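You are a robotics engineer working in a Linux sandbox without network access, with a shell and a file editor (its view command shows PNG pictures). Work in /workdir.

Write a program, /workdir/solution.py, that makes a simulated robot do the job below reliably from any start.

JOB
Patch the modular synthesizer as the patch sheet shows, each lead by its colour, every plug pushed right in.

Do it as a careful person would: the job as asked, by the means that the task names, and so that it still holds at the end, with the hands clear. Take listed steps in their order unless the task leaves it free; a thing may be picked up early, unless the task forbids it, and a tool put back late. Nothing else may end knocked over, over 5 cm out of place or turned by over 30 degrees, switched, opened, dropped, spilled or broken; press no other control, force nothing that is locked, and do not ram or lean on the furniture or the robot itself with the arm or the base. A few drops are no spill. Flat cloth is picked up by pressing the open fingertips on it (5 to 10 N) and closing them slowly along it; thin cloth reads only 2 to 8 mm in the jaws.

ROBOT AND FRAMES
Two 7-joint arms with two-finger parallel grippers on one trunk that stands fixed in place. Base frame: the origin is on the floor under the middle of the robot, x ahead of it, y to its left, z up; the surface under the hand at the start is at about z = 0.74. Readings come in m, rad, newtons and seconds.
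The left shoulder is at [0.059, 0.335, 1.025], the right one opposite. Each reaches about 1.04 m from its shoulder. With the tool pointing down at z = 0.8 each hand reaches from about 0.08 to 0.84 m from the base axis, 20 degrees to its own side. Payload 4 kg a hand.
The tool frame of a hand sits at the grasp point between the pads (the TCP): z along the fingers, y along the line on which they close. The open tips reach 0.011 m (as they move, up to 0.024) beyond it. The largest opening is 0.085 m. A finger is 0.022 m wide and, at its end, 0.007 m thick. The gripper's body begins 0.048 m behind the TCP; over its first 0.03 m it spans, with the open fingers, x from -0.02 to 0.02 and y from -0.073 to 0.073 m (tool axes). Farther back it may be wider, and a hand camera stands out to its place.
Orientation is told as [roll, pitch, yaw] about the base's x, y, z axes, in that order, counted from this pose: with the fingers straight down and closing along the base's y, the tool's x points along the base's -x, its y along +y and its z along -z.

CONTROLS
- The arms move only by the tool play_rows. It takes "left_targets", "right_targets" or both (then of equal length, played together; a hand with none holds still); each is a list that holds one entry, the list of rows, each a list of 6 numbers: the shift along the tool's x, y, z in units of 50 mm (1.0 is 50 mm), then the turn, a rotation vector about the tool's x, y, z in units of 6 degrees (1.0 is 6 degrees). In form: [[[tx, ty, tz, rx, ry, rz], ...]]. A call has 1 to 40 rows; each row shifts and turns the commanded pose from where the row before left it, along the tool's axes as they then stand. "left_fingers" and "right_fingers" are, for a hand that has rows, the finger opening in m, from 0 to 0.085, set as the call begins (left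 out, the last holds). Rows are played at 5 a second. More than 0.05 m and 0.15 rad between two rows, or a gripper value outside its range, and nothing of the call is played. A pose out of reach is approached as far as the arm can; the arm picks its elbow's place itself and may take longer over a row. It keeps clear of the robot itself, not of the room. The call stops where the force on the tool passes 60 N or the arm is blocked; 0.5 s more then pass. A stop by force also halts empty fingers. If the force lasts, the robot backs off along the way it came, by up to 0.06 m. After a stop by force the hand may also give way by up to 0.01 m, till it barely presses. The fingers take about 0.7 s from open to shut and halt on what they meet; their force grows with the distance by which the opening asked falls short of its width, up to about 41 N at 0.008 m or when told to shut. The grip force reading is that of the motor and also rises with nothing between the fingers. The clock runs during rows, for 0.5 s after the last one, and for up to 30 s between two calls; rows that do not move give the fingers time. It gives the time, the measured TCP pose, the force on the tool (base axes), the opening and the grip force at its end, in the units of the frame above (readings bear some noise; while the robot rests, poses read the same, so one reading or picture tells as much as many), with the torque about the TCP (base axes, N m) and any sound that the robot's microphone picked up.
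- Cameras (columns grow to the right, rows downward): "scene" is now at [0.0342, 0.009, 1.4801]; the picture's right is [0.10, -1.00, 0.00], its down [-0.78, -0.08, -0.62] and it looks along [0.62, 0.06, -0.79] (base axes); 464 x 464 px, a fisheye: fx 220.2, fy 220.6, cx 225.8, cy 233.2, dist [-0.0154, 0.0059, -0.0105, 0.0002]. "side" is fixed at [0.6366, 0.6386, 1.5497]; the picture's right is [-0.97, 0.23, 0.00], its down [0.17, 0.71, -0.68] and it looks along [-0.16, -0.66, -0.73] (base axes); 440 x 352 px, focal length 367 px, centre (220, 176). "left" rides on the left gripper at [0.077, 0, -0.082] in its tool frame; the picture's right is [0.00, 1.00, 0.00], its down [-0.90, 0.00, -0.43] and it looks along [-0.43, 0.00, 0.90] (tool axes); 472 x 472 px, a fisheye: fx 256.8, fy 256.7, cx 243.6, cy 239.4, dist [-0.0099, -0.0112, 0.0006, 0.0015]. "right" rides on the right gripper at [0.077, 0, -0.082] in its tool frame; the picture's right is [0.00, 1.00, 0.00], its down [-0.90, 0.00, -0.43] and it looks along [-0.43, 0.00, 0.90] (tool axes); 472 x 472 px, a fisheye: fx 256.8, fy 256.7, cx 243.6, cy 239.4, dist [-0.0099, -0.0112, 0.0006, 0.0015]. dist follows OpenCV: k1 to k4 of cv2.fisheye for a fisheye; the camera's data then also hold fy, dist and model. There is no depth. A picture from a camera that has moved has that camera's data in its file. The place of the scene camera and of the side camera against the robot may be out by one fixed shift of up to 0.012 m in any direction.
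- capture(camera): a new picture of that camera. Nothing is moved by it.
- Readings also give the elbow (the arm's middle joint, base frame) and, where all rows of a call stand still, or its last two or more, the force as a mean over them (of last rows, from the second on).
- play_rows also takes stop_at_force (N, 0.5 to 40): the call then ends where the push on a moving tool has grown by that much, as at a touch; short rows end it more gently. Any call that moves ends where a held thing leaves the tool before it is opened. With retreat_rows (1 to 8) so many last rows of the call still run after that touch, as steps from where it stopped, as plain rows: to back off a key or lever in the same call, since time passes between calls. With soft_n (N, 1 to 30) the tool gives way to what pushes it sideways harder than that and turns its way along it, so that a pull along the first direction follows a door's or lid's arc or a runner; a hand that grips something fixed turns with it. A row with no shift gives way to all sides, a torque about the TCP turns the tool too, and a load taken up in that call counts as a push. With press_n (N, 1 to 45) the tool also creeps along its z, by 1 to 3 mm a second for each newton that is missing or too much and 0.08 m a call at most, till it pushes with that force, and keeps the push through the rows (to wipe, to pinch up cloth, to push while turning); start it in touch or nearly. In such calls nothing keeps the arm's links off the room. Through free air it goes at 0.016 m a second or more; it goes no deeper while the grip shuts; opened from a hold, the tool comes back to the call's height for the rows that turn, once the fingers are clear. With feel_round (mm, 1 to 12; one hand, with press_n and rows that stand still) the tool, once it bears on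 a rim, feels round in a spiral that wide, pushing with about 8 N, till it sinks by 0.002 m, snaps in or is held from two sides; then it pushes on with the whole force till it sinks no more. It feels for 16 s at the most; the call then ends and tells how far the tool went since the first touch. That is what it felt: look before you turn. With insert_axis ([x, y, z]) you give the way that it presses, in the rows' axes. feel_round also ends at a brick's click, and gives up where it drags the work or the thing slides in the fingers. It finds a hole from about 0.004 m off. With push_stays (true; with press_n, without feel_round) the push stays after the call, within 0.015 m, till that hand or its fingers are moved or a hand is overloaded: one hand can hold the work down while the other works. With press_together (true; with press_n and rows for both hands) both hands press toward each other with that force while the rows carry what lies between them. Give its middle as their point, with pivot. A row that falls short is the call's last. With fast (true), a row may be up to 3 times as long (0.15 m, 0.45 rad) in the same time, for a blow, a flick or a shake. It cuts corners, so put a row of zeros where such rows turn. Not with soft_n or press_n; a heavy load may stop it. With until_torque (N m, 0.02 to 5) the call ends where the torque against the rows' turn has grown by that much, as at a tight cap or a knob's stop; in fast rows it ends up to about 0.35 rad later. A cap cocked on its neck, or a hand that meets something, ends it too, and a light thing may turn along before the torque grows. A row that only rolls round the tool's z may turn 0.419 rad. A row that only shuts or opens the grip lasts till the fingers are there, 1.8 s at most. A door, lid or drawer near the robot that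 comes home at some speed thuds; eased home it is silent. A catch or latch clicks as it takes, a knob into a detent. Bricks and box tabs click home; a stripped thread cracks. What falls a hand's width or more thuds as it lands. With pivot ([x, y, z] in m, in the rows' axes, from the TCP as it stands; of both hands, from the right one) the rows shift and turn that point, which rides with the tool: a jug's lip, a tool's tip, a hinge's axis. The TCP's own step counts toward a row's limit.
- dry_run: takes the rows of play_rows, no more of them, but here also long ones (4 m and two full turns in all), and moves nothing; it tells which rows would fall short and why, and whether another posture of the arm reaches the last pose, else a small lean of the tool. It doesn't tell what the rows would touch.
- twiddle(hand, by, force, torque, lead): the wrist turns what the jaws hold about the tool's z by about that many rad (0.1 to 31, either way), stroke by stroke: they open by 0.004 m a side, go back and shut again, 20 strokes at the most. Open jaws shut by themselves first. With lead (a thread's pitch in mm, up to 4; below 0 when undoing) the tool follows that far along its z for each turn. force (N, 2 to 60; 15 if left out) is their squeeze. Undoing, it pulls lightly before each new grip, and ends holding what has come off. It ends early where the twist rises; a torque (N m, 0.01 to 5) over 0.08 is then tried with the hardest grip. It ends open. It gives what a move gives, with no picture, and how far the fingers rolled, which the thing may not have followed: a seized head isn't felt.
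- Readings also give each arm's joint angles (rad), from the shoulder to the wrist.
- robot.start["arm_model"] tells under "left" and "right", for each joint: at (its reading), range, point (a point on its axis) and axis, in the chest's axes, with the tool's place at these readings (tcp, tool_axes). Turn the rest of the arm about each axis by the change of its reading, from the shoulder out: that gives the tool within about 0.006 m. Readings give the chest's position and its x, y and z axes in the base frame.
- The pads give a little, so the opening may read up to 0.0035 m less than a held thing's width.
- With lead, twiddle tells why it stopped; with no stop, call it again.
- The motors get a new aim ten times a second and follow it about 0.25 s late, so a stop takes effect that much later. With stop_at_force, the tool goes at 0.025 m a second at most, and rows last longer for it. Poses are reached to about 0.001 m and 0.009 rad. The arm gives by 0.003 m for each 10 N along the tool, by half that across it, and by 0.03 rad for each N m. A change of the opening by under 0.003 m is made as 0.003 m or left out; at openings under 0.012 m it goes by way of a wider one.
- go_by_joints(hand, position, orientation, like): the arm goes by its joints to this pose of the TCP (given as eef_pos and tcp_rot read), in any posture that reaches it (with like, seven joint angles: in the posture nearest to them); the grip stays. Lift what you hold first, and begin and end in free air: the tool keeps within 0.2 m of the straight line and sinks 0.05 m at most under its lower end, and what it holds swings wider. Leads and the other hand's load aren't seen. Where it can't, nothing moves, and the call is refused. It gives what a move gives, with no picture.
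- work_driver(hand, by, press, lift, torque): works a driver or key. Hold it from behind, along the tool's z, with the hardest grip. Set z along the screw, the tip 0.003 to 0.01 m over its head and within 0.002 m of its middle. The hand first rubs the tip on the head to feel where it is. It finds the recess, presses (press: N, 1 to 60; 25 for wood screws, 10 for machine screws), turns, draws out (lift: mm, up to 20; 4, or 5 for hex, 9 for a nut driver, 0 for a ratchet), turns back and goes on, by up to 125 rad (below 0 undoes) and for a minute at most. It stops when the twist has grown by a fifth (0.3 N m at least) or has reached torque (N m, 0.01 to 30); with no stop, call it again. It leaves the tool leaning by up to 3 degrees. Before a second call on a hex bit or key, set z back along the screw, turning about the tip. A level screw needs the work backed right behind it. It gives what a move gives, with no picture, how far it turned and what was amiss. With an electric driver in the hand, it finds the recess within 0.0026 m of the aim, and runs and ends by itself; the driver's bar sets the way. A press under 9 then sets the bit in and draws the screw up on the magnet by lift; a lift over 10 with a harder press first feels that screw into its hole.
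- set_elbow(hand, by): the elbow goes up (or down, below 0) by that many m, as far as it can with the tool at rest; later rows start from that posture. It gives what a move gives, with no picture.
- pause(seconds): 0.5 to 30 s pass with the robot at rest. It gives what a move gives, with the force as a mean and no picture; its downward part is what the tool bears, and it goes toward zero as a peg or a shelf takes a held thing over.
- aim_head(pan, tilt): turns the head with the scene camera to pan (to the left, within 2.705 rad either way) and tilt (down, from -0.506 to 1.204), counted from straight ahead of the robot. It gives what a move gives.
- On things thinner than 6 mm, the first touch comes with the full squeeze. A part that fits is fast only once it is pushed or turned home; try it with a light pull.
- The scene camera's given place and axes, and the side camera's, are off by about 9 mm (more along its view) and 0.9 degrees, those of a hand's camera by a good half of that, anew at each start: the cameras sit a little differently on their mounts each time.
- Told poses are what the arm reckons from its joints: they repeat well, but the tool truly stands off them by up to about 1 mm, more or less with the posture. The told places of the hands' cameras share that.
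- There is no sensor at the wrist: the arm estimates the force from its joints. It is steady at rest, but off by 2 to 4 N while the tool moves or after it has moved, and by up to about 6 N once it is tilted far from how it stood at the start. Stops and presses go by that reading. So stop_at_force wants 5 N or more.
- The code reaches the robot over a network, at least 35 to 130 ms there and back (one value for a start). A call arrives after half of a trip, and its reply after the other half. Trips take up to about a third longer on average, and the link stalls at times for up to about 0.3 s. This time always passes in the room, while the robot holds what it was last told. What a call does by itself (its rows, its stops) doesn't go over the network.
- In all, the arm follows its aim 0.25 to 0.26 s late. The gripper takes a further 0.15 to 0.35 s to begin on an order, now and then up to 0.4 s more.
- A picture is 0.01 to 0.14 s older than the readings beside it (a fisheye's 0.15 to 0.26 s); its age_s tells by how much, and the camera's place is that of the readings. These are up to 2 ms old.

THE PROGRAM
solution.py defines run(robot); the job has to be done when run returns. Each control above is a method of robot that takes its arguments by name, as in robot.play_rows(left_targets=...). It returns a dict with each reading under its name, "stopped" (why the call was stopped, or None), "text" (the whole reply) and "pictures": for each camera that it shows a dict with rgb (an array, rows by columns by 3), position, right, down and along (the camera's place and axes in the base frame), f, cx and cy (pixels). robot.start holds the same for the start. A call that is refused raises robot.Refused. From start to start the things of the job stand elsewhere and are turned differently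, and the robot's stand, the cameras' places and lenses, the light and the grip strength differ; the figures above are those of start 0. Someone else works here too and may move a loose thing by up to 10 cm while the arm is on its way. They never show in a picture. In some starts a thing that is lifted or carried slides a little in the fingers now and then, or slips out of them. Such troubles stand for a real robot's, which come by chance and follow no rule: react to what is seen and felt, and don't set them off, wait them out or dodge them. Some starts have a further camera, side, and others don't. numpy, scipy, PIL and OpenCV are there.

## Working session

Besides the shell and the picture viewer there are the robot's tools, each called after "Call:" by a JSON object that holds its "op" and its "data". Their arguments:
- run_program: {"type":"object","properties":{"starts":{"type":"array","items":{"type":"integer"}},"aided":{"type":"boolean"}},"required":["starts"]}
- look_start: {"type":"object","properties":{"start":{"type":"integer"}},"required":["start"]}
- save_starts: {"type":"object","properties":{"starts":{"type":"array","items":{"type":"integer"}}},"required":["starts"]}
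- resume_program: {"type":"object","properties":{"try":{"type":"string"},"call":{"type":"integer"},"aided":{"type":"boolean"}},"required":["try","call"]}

Start 0 reads:
time_s: 0.0
left_eef_pos: [0.4197, 0.1874, 1.1305]
left_tcp_rot: [0.0, 0.0, 0.002]
left_wrist_force: [0.0, 0.0, 0.0]
left_wrist_torque: [0.0, 0.0, 0.0]
left_gripper_width: 0.0851
left_finger_force: 0.0
left_joint angles: [-0.178, 0.241, -0.733, 1.377, 0.159, 1.585, 2.604]
left_elbow: [0.1529, 0.3541, 1.4351]
right_eef_pos: [0.4265, -0.1734, 1.1464]
right_tcp_rot: [0.0, -0.002, 0.002]
right_wrist_force: [0.0, 0.0, 0.0]
right_wrist_torque: [0.0, 0.0, 0.0]
right_gripper_width: 0.0851
right_finger_force: 0.1
right_joint angles: [-0.019, 0.246, -0.574, 1.293, 0.134, 1.639, 2.609]
right_elbow: [0.159, -0.338, 1.4342]
chest position: [0.0001, -0.0, 1.0247]
chest axes: [[1.0, 0.0004, 0.0], [-0.0004, 1.0, 0.0], [0.0, 0.0, 1.0]]
head pan, tilt: [0.099, 0.904]
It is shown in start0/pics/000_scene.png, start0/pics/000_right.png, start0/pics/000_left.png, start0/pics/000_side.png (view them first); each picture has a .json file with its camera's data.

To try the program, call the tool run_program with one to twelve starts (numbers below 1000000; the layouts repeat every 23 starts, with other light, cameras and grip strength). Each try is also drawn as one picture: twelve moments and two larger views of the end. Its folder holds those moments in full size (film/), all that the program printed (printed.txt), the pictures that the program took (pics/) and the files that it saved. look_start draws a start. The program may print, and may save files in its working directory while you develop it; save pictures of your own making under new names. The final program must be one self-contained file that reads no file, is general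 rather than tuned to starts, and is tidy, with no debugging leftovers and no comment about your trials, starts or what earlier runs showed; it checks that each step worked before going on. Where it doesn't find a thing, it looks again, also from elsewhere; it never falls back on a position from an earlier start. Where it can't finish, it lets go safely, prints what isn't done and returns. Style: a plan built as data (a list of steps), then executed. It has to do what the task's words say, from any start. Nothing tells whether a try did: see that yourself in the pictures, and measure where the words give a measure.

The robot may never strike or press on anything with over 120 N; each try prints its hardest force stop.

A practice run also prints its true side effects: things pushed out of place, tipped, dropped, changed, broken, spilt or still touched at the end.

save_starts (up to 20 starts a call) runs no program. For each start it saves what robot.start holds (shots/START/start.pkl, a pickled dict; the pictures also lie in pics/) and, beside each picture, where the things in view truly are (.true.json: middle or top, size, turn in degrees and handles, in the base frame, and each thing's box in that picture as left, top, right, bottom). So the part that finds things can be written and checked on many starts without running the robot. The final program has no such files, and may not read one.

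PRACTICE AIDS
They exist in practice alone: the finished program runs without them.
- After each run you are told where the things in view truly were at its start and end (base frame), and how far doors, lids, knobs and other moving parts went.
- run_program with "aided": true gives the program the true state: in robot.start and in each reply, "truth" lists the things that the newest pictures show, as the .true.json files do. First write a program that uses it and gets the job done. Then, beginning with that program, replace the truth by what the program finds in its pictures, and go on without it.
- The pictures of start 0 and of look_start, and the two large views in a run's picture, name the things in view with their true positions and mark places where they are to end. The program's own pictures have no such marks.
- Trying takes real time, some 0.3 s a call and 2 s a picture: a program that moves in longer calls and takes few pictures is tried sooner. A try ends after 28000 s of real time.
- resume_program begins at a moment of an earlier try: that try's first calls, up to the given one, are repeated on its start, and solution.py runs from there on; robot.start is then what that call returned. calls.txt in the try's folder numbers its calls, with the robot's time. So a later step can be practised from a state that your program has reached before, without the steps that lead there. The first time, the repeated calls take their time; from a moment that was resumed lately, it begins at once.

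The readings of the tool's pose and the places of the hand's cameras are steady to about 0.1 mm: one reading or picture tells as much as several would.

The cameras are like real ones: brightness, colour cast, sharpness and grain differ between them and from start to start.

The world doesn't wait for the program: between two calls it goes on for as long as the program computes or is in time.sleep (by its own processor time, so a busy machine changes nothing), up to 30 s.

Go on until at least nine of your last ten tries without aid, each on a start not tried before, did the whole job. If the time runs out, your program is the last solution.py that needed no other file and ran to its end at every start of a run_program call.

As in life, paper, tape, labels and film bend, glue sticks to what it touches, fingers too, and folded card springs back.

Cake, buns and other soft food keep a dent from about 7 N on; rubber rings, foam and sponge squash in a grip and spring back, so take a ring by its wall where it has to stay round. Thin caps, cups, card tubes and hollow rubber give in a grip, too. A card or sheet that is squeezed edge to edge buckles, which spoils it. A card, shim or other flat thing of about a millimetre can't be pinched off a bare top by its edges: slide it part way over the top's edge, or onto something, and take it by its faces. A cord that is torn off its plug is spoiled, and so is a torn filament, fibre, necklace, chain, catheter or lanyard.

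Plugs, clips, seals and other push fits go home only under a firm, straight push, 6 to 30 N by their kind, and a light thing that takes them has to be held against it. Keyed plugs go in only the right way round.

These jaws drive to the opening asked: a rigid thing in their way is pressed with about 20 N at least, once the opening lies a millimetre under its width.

```bash
cd /workdir; ls -laR . | head -50; cat start0/pics/*.json; nproc; python3 -V; python3 -c "import cv2,scipy,numpy;print(cv2.__version__,scipy.__version__,numpy.__version__)"
```

```text
.:
total 16
drwxr-xr-x  4 agent agent 4096 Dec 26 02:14 .
drwxr-xr-x 22 root  root  4096 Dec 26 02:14 ..
drwxr-xr-x  2 agent agent 4096 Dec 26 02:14 pics
drwxr-xr-x  3 agent agent 4096 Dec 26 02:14 start0

./pics:
total 8
drwxr-xr-x 2 agent agent 4096 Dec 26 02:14 .
drwxr-xr-x 4 agent agent 4096 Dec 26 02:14 ..

./start0:
total 12
drwxr-xr-x 3 agent agent 4096 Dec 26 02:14 .
drwxr-xr-x 4 agent agent 4096 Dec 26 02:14 ..
drwxr-xr-x 2 agent agent 4096 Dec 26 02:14 pics

./start0/pics:
total 1224
drwxr-xr-x 2 agent agent   4096 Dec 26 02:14 .
drwxr-xr-x 3 agent agent   4096 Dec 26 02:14 ..
-rw-r--r-- 1 agent agent    271 Jan  1  1970 000_left.json
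-rw-r--r-- 1 agent agent 305375 Jan  1  1970 000_left.png
-rw-r--r-- 1 agent agent    275 Jan  1  1970 000_right.json
-rw-r--r-- 1 agent agent 341647 Jan  1  1970 000_right.png
-rw-r--r-- 1 agent agent    273 Jan  1  1970 000_scene.json
-rw-r--r-- 1 agent agent 332762 Jan  1  1970 000_scene.png
-rw-r--r-- 1 agent agent    197 Jan  1  1970 000_side.json
-rw-r--r-- 1 agent agent 239639 Jan  1  1970 000_side.png
{"position": [0.3435, 0.1873, 1.2118], "right": [-0.0012, 1.0, -0.0022], "down": [0.903, 0.002, 0.4297], "along": [0.4297, -0.0015, -0.903], "f": 256.8, "cx": 243.6, "cy": 239.4, "fy": 256.7, "dist": [-0.0099, -0.0112, 0.0006, 0.0015], "model": "fisheye", "age_s": 0.246}{"position": [0.3496, -0.1741, 1.2284], "right": [-0.0012, 1.0, -0.0013], "down": [0.9025, 0.0017, 0.4306], "along": [0.4306, -0.0007, -0.9025], "f": 256.8, "cx": 243.6, "cy": 239.4, "fy": 256.7, "dist": [-0.0099, -0.0112, 0.0006, 0.0015], "model": "fisheye", "age_s": 0.183}{"position": [0.0342, 0.009, 1.4801], "right": [0.0992, -0.9951, 0.0], "down": [-0.7816, -0.0779, -0.619], "along": [0.6159, 0.0614, -0.7854], "f": 220.2, "cx": 225.8, "cy": 233.2, "fy": 220.6, "dist": [-0.0154, 0.0059, -0.0105, 0.0002], "model": "fisheye", "age_s": 0.229}{"position": [0.6366, 0.6386, 1.5497], "right": [-0.9727, 0.2322, 0.0], "down": [0.1703, 0.7135, -0.6796], "along": [-0.1578, -0.661, -0.7336], "f": 367.4, "cx": 220.0, "cy": 176.0, "age_s": 0.076}2
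Python 3.13.15
4.12.0 1.16.1 2.3.5
```

View /workdir/start0/pics/000_scene.png

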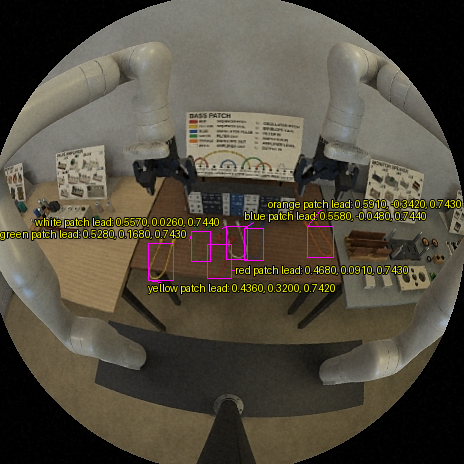

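View /workdir/start0/pics/000_right.png

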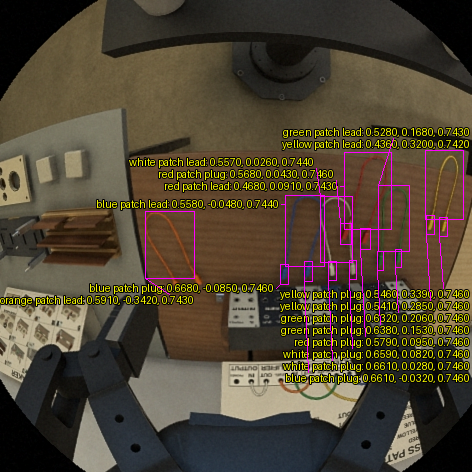

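View /workdir/start0/pics/000_left.png

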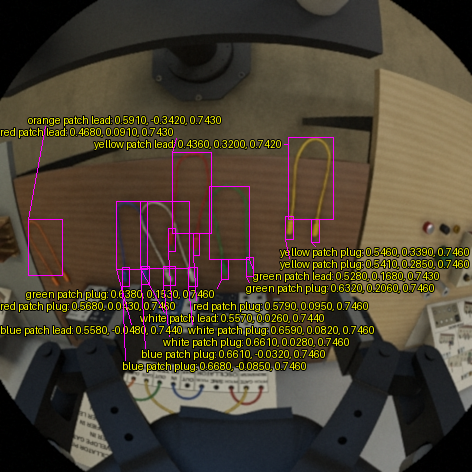

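View /workdir/start0/pics/000_side.png

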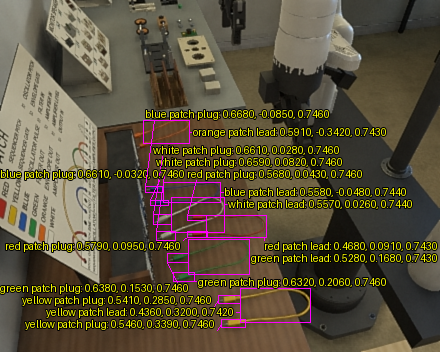

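Call:
{"op": "save_starts", "data": {"starts": [0,1,2,3,4,5,6,7,8,9,10,11,12,13,14,15,16,17,18,19]}}

```text
shots/0: start.pkl, pics/000_scene.true.json, pics/000_right.true.json, pics/000_left.true.json, pics/000_side.true.json
shots/1: start.pkl, pics/000_scene.true.json, pics/000_right.true.json, pics/000_left.true.json, pics/000_side.true.json
shots/2: start.pkl, pics/000_scene.true.json, pics/000_right.true.json, pics/000_left.true.json, pics/000_side.true.json
shots/3: start.pkl, pics/000_scene.true.json, pics/000_right.true.json, pics/000_left.true.json, pics/000_side.true.json
shots/4: start.pkl, pics/000_scene.true.json, pics/000_right.true.json, pics/000_left.true.json, pics/000_side.true.json
shots/5: start.pkl, pics/000_scene.true.json, pics/000_right.true.json, pics/000_left.true.json, pics/000_side.true.json
shots/6: start.pkl, pics/000_scene.true.json, pics/000_right.true.json, pics/000_left.true.json, pics/000_side.true.json
shots/7: start.pkl, pics/000_scene.true.json, pics/000_right.true.json, pics/000_left.true.json, pics/000_side.true.json
shots/8: start.pkl, pics/000_scene.true.json, pics/000_right.true.json, pics/000_left.true.json, pics/000_side.true.json
shots/9: start.pkl, pics/000_scene.true.json, pics/000_right.true.json, pics/000_left.true.json, pics/000_side.true.json
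shots/10: start.pkl, pics/000_scene.true.json, pics/000_right.true.json, pics/000_left.true.json, pics/000_side.true.json
shots/11: start.pkl, pics/000_scene.true.json, pics/000_right.true.json, pics/000_left.true.json, pics/000_side.true.json
shots/12: start.pkl, pics/000_scene.true.json, pics/000_right.true.json, pics/000_left.true.json, pics/000_side.true.json
shots/13: start.pkl, pics/000_scene.true.json, pics/000_right.true.json, pics/000_left.true.json, pics/000_side.true.json
shots/14: start.pkl, pics/000_scene.true.json, pics/000_right.true.json, pics/000_left.true.json, pics/000_side.true.json
shots/15: start.pkl, pics/000_scene.true.json, pics/000_right.true.json, pics/000_left.true.json, pics/000_side.true.json
shots/16: start.pkl, pics/000_scene.true.json, pics/000_right.true.json, pics/000_left.true.json, pics/000_side.true.json
shots/17: start.pkl, pics/000_scene.true.json, pics/000_right.true.json, pics/000_left.true.json, pics/000_side.true.json
shots/18: start.pkl, pics/000_scene.true.json, pics/000_right.true.json, pics/000_left.true.json, pics/000_side.true.json
shots/19: start.pkl, pics/000_scene.true.json, pics/000_right.true.json, pics/000_left.true.json, pics/000_side.true.json
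```

```bash
cd /workdir; ls -R shots/0; cat shots/0/pics/000_scene.true.json; echo; cat shots/0/pics/000_side.true.json; python3 -c "
import pickle
d=pickle.load(open('shots/0/start.pkl','rb'))
for k,v in d.items():
    if k=='pictures':
        for c,p in v.items(): print(c,{a:(b if a!='rgb' else b.shape) for a,b in p.items()})
    else: print(k,':',v)
"
```

```text
shots/0:
pics
start.pkl

shots/0/pics:
000_left.json
000_left.png
000_left.true.json
000_right.json
000_right.png
000_right.true.json
000_scene.json
000_scene.png
000_scene.true.json
000_side.json
000_side.png
000_side.true.json
{"time_s": 0.0, "things": [{"name": "yellow patch lead", "centre": [0.436, 0.32, 0.742], "corners": [[0.369, 0.31, 0.741], [0.518, 0.287, 0.746], [0.522, 0.341, 0.746], [0.37, 0.342, 0.741]], "top_z": 0.746, "box": [148, 243, 173, 280]}, {"name": "yellow patch plug", "centre": [0.546, 0.339, 0.746], "size": [0.012, 0.012, 0.052], "yaw": -94.0, "tilt": 90, "foot_top_z": [0.74, 0.752]}, {"name": "yellow patch plug", "centre": [0.541, 0.285, 0.746], "size": [0.012, 0.012, 0.052], "yaw": -94.0, "tilt": 90, "foot_top_z": [0.74, 0.752]}, {"name": "green patch lead", "centre": [0.528, 0.168, 0.743], "corners": [[0.466, 0.182, 0.742], [0.47, 0.139, 0.742], [0.614, 0.15, 0.746], [0.608, 0.204, 0.746]], "top_z": 0.746, "box": [191, 231, 210, 261]}, {"name": "green patch plug", "centre": [0.632, 0.206, 0.746], "size": [0.012, 0.012, 0.052], "yaw": -84.0, "tilt": 90, "foot_top_z": [0.74, 0.752]}, {"name": "green patch plug", "centre": [0.638, 0.153, 0.746], "size": [0.012, 0.012, 0.052], "yaw": -84.0, "tilt": 90, "foot_top_z": [0.74, 0.752]}, {"name": "red patch lead", "centre": [0.468, 0.091, 0.743], "corners": [[0.403, 0.08, 0.742], [0.545, 0.049, 0.746], [0.555, 0.1, 0.746], [0.405, 0.12, 0.742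]], "top_z": 0.746, "box": [207, 244, 231, 278]}, {"name": "red patch plug", "centre": [0.579, 0.095, 0.746], "size": [0.012, 0.012, 0.052], "yaw": -101.0, "tilt": 90, "foot_top_z": [0.74, 0.752]}, {"name": "red patch plug", "centre": [0.568, 0.043, 0.746], "size": [0.012, 0.012, 0.052], "yaw": -103.0, "tilt": 90, "foot_top_z": [0.74, 0.752]}, {"name": "white patch lead", "centre": [0.557, 0.026, 0.744], "corners": [[0.495, 0.031, 0.742], [0.506, -0.014, 0.742], [0.638, 0.021, 0.746], [0.636, 0.075, 0.746]], "top_z": 0.746, "box": [226, 226, 247, 259]}, {"name": "white patch plug", "centre": [0.659, 0.082, 0.746], "size": [0.012, 0.012, 0.052], "yaw": -74.0, "tilt": 90, "foot_top_z": [0.74, 0.752]}, {"name": "white patch plug", "centre": [0.661, 0.028, 0.746], "size": [0.012, 0.012, 0.052], "yaw": -73.0, "tilt": 89, "foot_top_z": [0.74, 0.752]}, {"name": "blue patch lead", "centre": [0.558, -0.048, 0.744], "corners": [[0.494, -0.067, 0.745], [0.644, -0.082, 0.746], [0.637, -0.029, 0.746], [0.496, -0.023, 0.748]], "top_z": 0.748, "box": [244, 228, 263, 260]}, {"name": "blue patch plug", "centre": [0.661, -0.032, 0.746], "size": [0.012, 0.012, 0.052], "yaw": -96.0, "tilt": 90, "foot_top_z": [0.74, 0.752]}, {"name": "blue patch plug", "centre": [0.668, -0.085, 0.746], "size": [0.012, 0.012, 0.052], "yaw": -97.0, "tilt": 90, "foot_top_z": [0.74, 0.752]}, {"name": "orange patch lead", "centre": [0.591, -0.342, 0.743], "corners": [[0.524, -0.347, 0.742], [0.536, -0.381, 0.742], [0.679, -0.338, 0.746], [0.66, -0.287, 0.746]], "top_z": 0.746, "box": [307, 226, 333, 257]}]}
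{"time_s": 0.0, "things": [{"name": "yellow patch lead", "centre": [0.436, 0.32, 0.742], "corners": [[0.369, 0.31, 0.741], [0.518, 0.287, 0.746], [0.522, 0.341, 0.746], [0.37, 0.342, 0.741]], "top_z": 0.746, "box": [240, 288, 310, 322]}, {"name": "yellow patch plug", "centre": [0.546, 0.339, 0.746], "size": [0.012, 0.012, 0.052], "yaw": -94.0, "tilt": 90, "foot_top_z": [0.74, 0.752], "box": [221, 319, 245, 327]}, {"name": "yellow patch plug", "centre": [0.541, 0.285, 0.746], "size": [0.012, 0.012, 0.052], "yaw": -94.0, "tilt": 90, "foot_top_z": [0.74, 0.752], "box": [218, 295, 240, 303]}, {"name": "green patch lead", "centre": [0.528, 0.168, 0.743], "corners": [[0.466, 0.182, 0.742], [0.47, 0.139, 0.742], [0.614, 0.15, 0.746], [0.608, 0.204, 0.746]], "top_z": 0.746, "box": [188, 239, 249, 274]}, {"name": "green patch plug", "centre": [0.632, 0.206, 0.746], "size": [0.012, 0.012, 0.052], "yaw": -84.0, "tilt": 90, "foot_top_z": [0.74, 0.752], "box": [173, 272, 194, 281]}, {"name": "green patch plug", "centre": [0.638, 0.153, 0.746], "size": [0.012, 0.012, 0.052], "yaw": -84.0, "tilt": 90, "foot_top_z": [0.74, 0.752], "box": [167, 253, 188, 262]}, {"name": "red patch lead", "centre": [0.468, 0.091, 0.743], "corners": [[0.403, 0.08, 0.742], [0.545, 0.049, 0.746], [0.555, 0.1, 0.746], [0.405, 0.12, 0.742]], "top_z": 0.746, "box": [206, 215, 266, 237]}, {"name": "red patch plug", "centre": [0.579, 0.095, 0.746], "size": [0.012, 0.012, 0.052], "yaw": -101.0, "tilt": 90, "foot_top_z": [0.74, 0.752], "box": [187, 231, 207, 237]}, {"name": "red patch plug", "centre": [0.568, 0.043, 0.746], "size": [0.012, 0.012, 0.052], "yaw": -103.0, "tilt": 90, "foot_top_z": [0.74, 0.752], "box": [187, 215, 206, 220]}, {"name": "white patch lead", "centre": [0.557, 0.026, 0.744], "corners": [[0.495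, 0.031, 0.742], [0.506, -0.014, 0.742], [0.638, 0.021, 0.746], [0.636, 0.075, 0.746]], "top_z": 0.746, "box": [171, 197, 224, 232]}, {"name": "white patch plug", "centre": [0.659, 0.082, 0.746], "size": [0.012, 0.012, 0.052], "yaw": -74.0, "tilt": 90, "foot_top_z": [0.74, 0.752], "box": [156, 231, 175, 240]}, {"name": "white patch plug", "centre": [0.661, 0.028, 0.746], "size": [0.012, 0.012, 0.052], "yaw": -73.0, "tilt": 89, "foot_top_z": [0.74, 0.752], "box": [153, 214, 171, 224]}, {"name": "blue patch lead", "centre": [0.558, -0.048, 0.744], "corners": [[0.494, -0.067, 0.745], [0.644, -0.082, 0.746], [0.637, -0.029, 0.746], [0.496, -0.023, 0.748]], "top_z": 0.748, "box": [163, 182, 220, 202]}, {"name": "blue patch plug", "centre": [0.661, -0.032, 0.746], "size": [0.012, 0.012, 0.052], "yaw": -96.0, "tilt": 90, "foot_top_z": [0.74, 0.752], "box": [150, 200, 168, 205]}, {"name": "blue patch plug", "centre": [0.668, -0.085, 0.746], "size": [0.012, 0.012, 0.052], "yaw": -97.0, "tilt": 90, "foot_top_z": [0.74, 0.752], "box": [145, 186, 163, 192]}, {"name": "orange patch lead", "centre": [0.591, -0.342, 0.743], "corners": [[0.524, -0.347, 0.742], [0.536, -0.381, 0.742], [0.679, -0.338, 0.746], [0.66, -0.287, 0.746]], "top_z": 0.746, "box": [143, 120, 189, 143]}]}stopped : None
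text : time_s: 0.0
left_eef_pos: [0.4197, 0.1874, 1.1305]
left_tcp_rot: [0.0, 0.0, 0.002]
left_wrist_force: [0.0, 0.0, 0.0]
left_wrist_torque: [0.0, 0.0, 0.0]
left_gripper_width: 0.0851
left_finger_force: 0.0
left_joint angles: [-0.178, 0.241, -0.733, 1.377, 0.159, 1.585, 2.604]
left_elbow: [0.1529, 0.3541, 1.4351]
right_eef_pos: [0.4265, -0.1734, 1.1464]
right_tcp_rot: [0.0, -0.002, 0.002]
right_wrist_force: [0.0, 0.0, 0.0]
right_wrist_torque: [0.0, 0.0, 0.0]
right_gripper_width: 0.0851
right_finger_force: 0.1
right_joint angles: [-0.019, 0.246, -0.574, 1.293, 0.134, 1.639, 2.609]
right_elbow: [0.159, -0.338, 1.4342]
chest position: [0.0001, -0.0, 1.0247]
chest axes: [[1.0, 0.0004, 0.0], [-0.0004, 1.0, 0.0], [0.0, 0.0, 1.0]]
head pan, tilt: [0.099, 0.904]
time_s : 0.0
left_eef_pos : [0.4197, 0.1874, 1.1305]
left_tcp_rot : [0.0, 0.0, 0.002]
left_wrist_force : [0.0, 0.0, 0.0]
left_wrist_torque : [0.0, 0.0, 0.0]
left_gripper_width : 0.0851
left_finger_force : 0.0
left_joint angles : [-0.178, 0.241, -0.733, 1.377, 0.159, 1.585, 2.604]
left_elbow : [0.1529, 0.3541, 1.4351]
right_eef_pos : [0.4265, -0.1734, 1.1464]
right_tcp_rot : [0.0, -0.002, 0.002]
right_wrist_force : [0.0, 0.0, 0.0]
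right_wrist_torque : [0.0, 0.0, 0.0]
right_gripper_width : 0.0851
right_finger_force : 0.1
right_joint angles : [-0.019, 0.246, -0.574, 1.293, 0.134, 1.639, 2.609]
right_elbow : [0.159, -0.338, 1.4342]
chest position : [0.0001, -0.0, 1.0247]
chest axes : [[1.0, 0.0004, 0.0], [-0.0004, 1.0, 0.0], [0.0, 0.0, 1.0]]
head pan, tilt : [0.099, 0.904]
scene {'position': array([0.0342, 0.009 , 1.4801]), 'right': array([ 0.0992, -0.9951,  0.    ]), 'down': array([-0.7816, -0.0779, -0.619 ]), 'along': array([ 0.6159,  0.0614, -0.7854]), 'f': 220.2, 'cx': 225.8, 'cy': 233.2, 'fy': 220.6, 'dist': array([-0.0154,  0.0059, -0.0105,  0.0002]), 'model': 'fisheye', 'age_s': 0.229, 'rgb': (464, 464, 3)}
right {'position': array([ 0.3496, -0.1741,  1.2284]), 'right': array([-0.0012,  1.    , -0.0013]), 'down': array([0.9025, 0.0017, 0.4306]), 'along': array([ 4.306e-01, -7.000e-04, -9.025e-01]), 'f': 256.8, 'cx': 243.6, 'cy': 239.4, 'fy': 256.7, 'dist': array([-0.0099, -0.0112,  0.0006,  0.0015]), 'model': 'fisheye', 'age_s': 0.183, 'rgb': (472, 472, 3)}
left {'position': array([0.3435, 0.1873, 1.2118]), 'right': array([-0.0012,  1.    , -0.0022]), 'down': array([0.903 , 0.002 , 0.4297]), 'along': array([ 0.4297, -0.0015, -0.903 ]), 'f': 256.8, 'cx': 243.6, 'cy': 239.4, 'fy': 256.7, 'dist': array([-0.0099, -0.0112,  0.0006,  0.0015]), 'model': 'fisheye', 'age_s': 0.246, 'rgb': (472, 472, 3)}
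side {'position': array([0.6366, 0.6386, 1.5497]), 'right': array([-0.9727,  0.2322,  0.    ]), 'down': array([ 0.1703,  0.7135, -0.6796]), 'along': array([-0.1578, -0.661 , -0.7336]), 'f': 367.4, 'cx': 220.0, 'cy': 176.0, 'age_s': 0.076, 'rgb': (352, 440, 3)}
arm_model : {'left': {'at': [-0.17837, 0.23998, -0.73234, 1.37672, 0.15935, 1.58424, 2.60386], 'range': [[-3.05433, 3.05433], [-2.19911, 2.19911], [-3.05433, 3.05433], [0.03491, 2.53073], [-3.05433, 3.05433], [-2.04204, 2.04204], [-3.05433, 3.05433]], 'point': [[0.06, 0.33, -0.1284], [0.059, 0.3353, 0.0], [0.1071, 0.3504, 0.2043], [0.1531, 0.3539, 0.4097], [0.3289, 0.2419, 0.4136], [0.4198, 0.1875, 0.4151], [0.4198, 0.1873, 0.2476]], 'axis': [[0.0, 0.0, -1.0], [-0.1775, 0.9841, 0.0], [0.234, 0.0422, 0.9713], [0.5071, 0.8471, -0.159], [0.859, -0.5117, 0.0139], [0.5118, 0.8591, -0.0004], [0.0003, -0.0006, -1.0]], 'slides': [False, False, False, False, False, False, False], 'tcp': [0.4198, 0.1872, 0.1056], 'tool_axes': [[-1.0, -0.0005, -0.0003], [-0.0005, 1.0, -0.0006], [0.0003, -0.0006, -1.0]]}, 'right': {'at': [-0.01885, 0.24662, -0.57439, 1.29364, 0.13387, 1.63834, 2.60979], 'range': [[-3.05433, 3.05433], [-2.19911, 2.19911], [-3.05433, 3.05433], [0.03491, 2.53073], [-3.05433, 3.05433], [-2.04204, 2.04204], [-3.05433, 3.05433]], 'point': [[0.06, -0.33, -0.1284], [0.0599, -0.3354, 0.0], [0.1111, -0.3427, 0.204], [0.1592, -0.3383, 0.4089], [0.3351, -0.2273, 0.424], [0.4261, -0.1735, 0.4312], [0.4261, -0.1733, 0.2638]], 'axis': [[0.0, 0.0, 1.0], [0.0189, 0.9998, 0.0], [-0.244, 0.0046, -0.9698], [-0.511, 0.8493, 0.1326], [-0.8595, -0.5065, -0.0684], [-0.5076, 0.8616, -0.0005], [-0.0011, 0.0, 1.0]], 'slides': [False, False, False, False, False, False, False], 'tcp': [0.4263, -0.1733, 0.1217], 'tool_axes': [[-1.0, -0.0006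, -0.0011], [-0.0006, 1.0, 0.0], [0.0011, 0.0, -1.0]]}}
```

Call:
{"op": "save_starts", "data": {"starts": [20,21,22]}}

```text
shots/20: start.pkl, pics/000_scene.true.json, pics/000_right.true.json, pics/000_left.true.json, pics/000_side.true.json
shots/21: start.pkl, pics/000_scene.true.json, pics/000_right.true.json, pics/000_left.true.json, pics/000_side.true.json
shots/22: start.pkl, pics/000_scene.true.json, pics/000_right.true.json, pics/000_left.true.json, pics/000_side.true.json
```

```bash
cd /workdir; mkdir -p v; cat > up.py <<'E'
import sys
from PIL import Image
# up.py in out scale [l t r b]
im=Image.open(sys.argv[1]).convert('RGB'); s=float(sys.argv[3])
if len(sys.argv)>4: im=im.crop(tuple(map(int,sys.argv[4:8])))
im.resize((int(im.width*s),int(im.height*s)),Image.BICUBIC).save(sys.argv[2])
E
python3 up.py shots/0/pics/000_scene.png v/a.png 5 130 100 350 300
python3 up.py shots/0/pics/000_left.png v/b.png 2.5
python3 up.py shots/0/pics/000_side.png v/c.png 3
for i in $(seq 0 22); do echo $i $(ls shots/$i/pics/*.png | wc -l); done | tr '\n' ';'
```

```text
0 4;1 4;2 4;3 4;4 4;5 4;6 4;7 4;8 4;9 4;10 4;11 4;12 4;13 4;14 4;15 4;16 4;17 4;18 4;19 4;20 4;21 4;22 4;
```

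View /workdir/v/a.png

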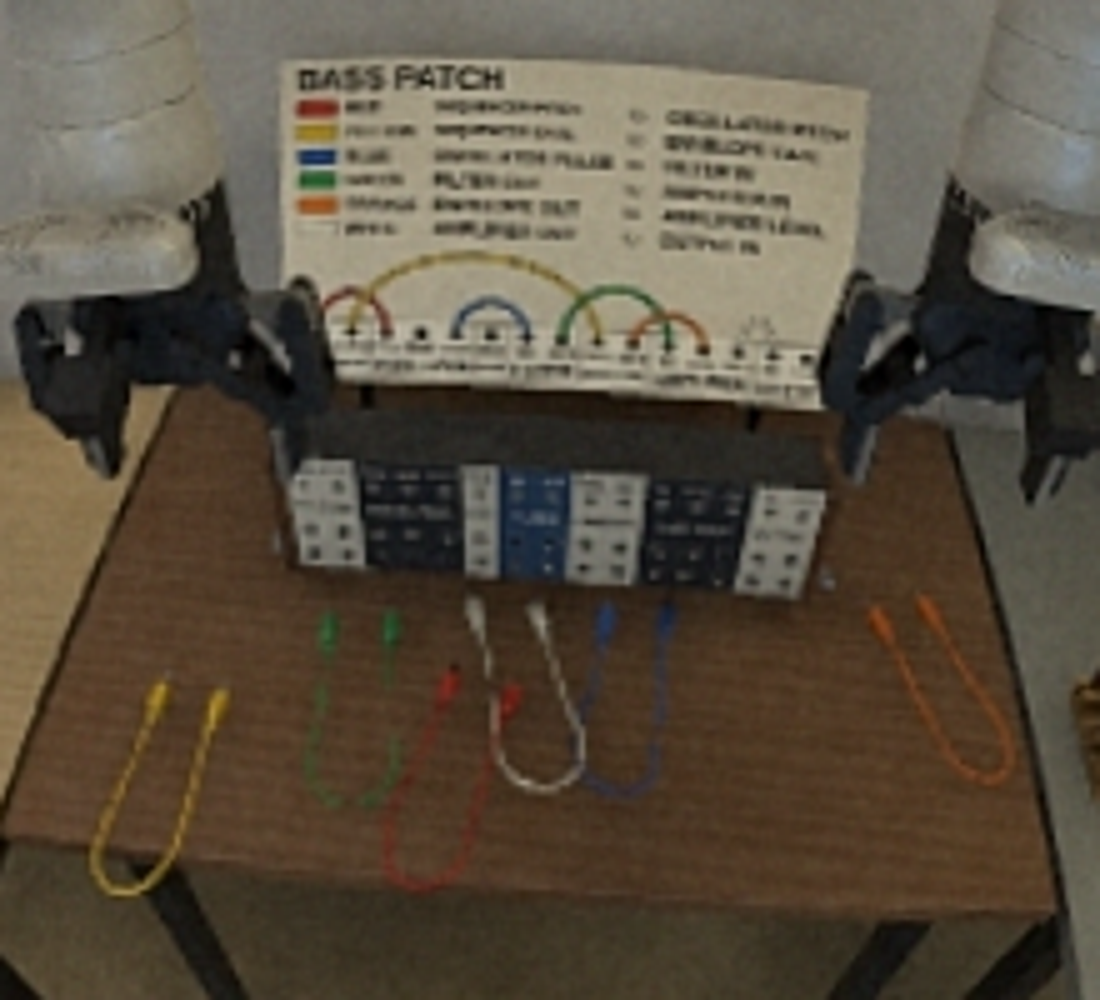

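View /workdir/v/b.png

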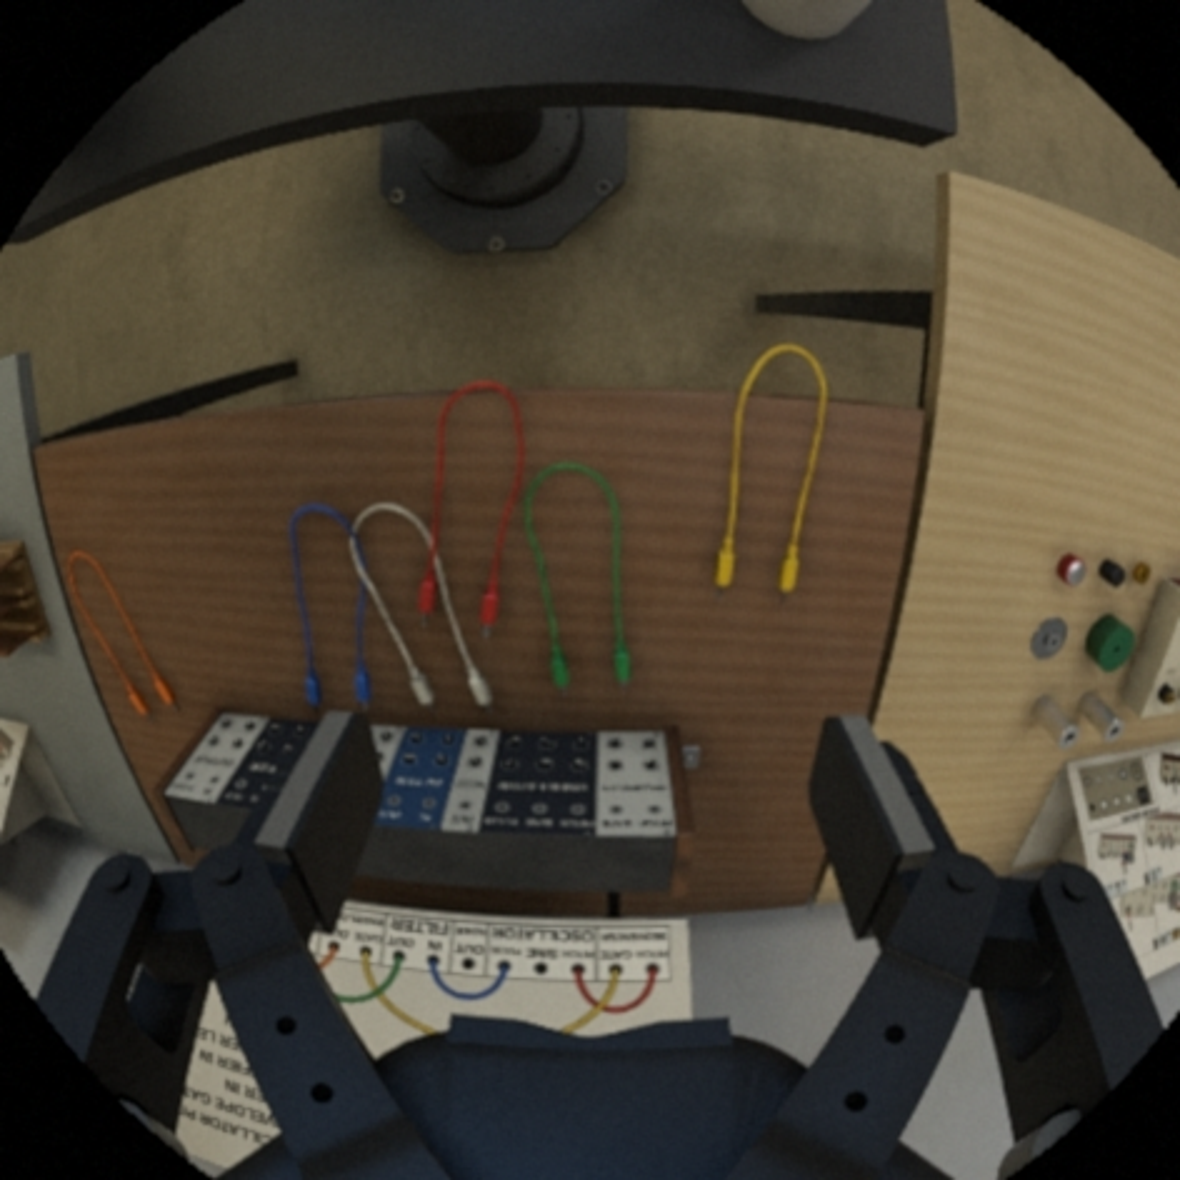

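View /workdir/v/c.png

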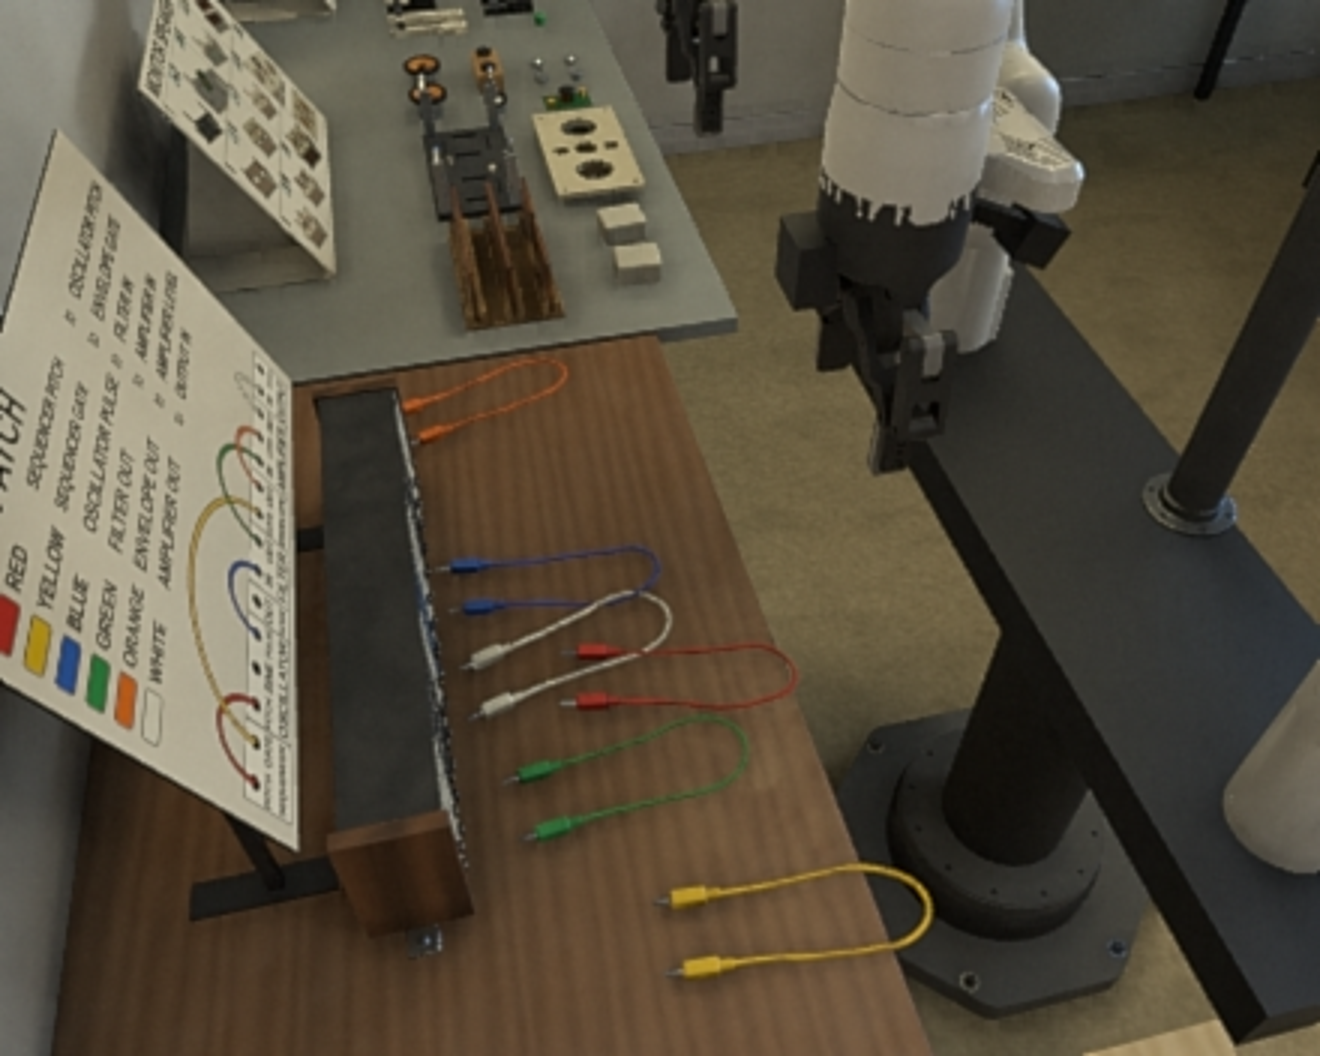

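```bash
cd /workdir; python3 - <<'E'
from PIL import Image, ImageDraw
for g in range(4):
    M=Image.new('RGB',(3*660,2*630))
    for k in range(6):
        i=g*6+k
        if i>22: break
        im=Image.open(f'shots/{i}/pics/000_scene.png').convert('RGB').crop((120,90,340,300)).resize((660,630),Image.BICUBIC)
        ImageDraw.Draw(im).text((5,5),str(i),fill=(255,255,0))
        M.paste(im,((k%3)*660,(k//3)*630))
    M.save(f'v/m{g}.png')
E
```

```text
(no output)
```

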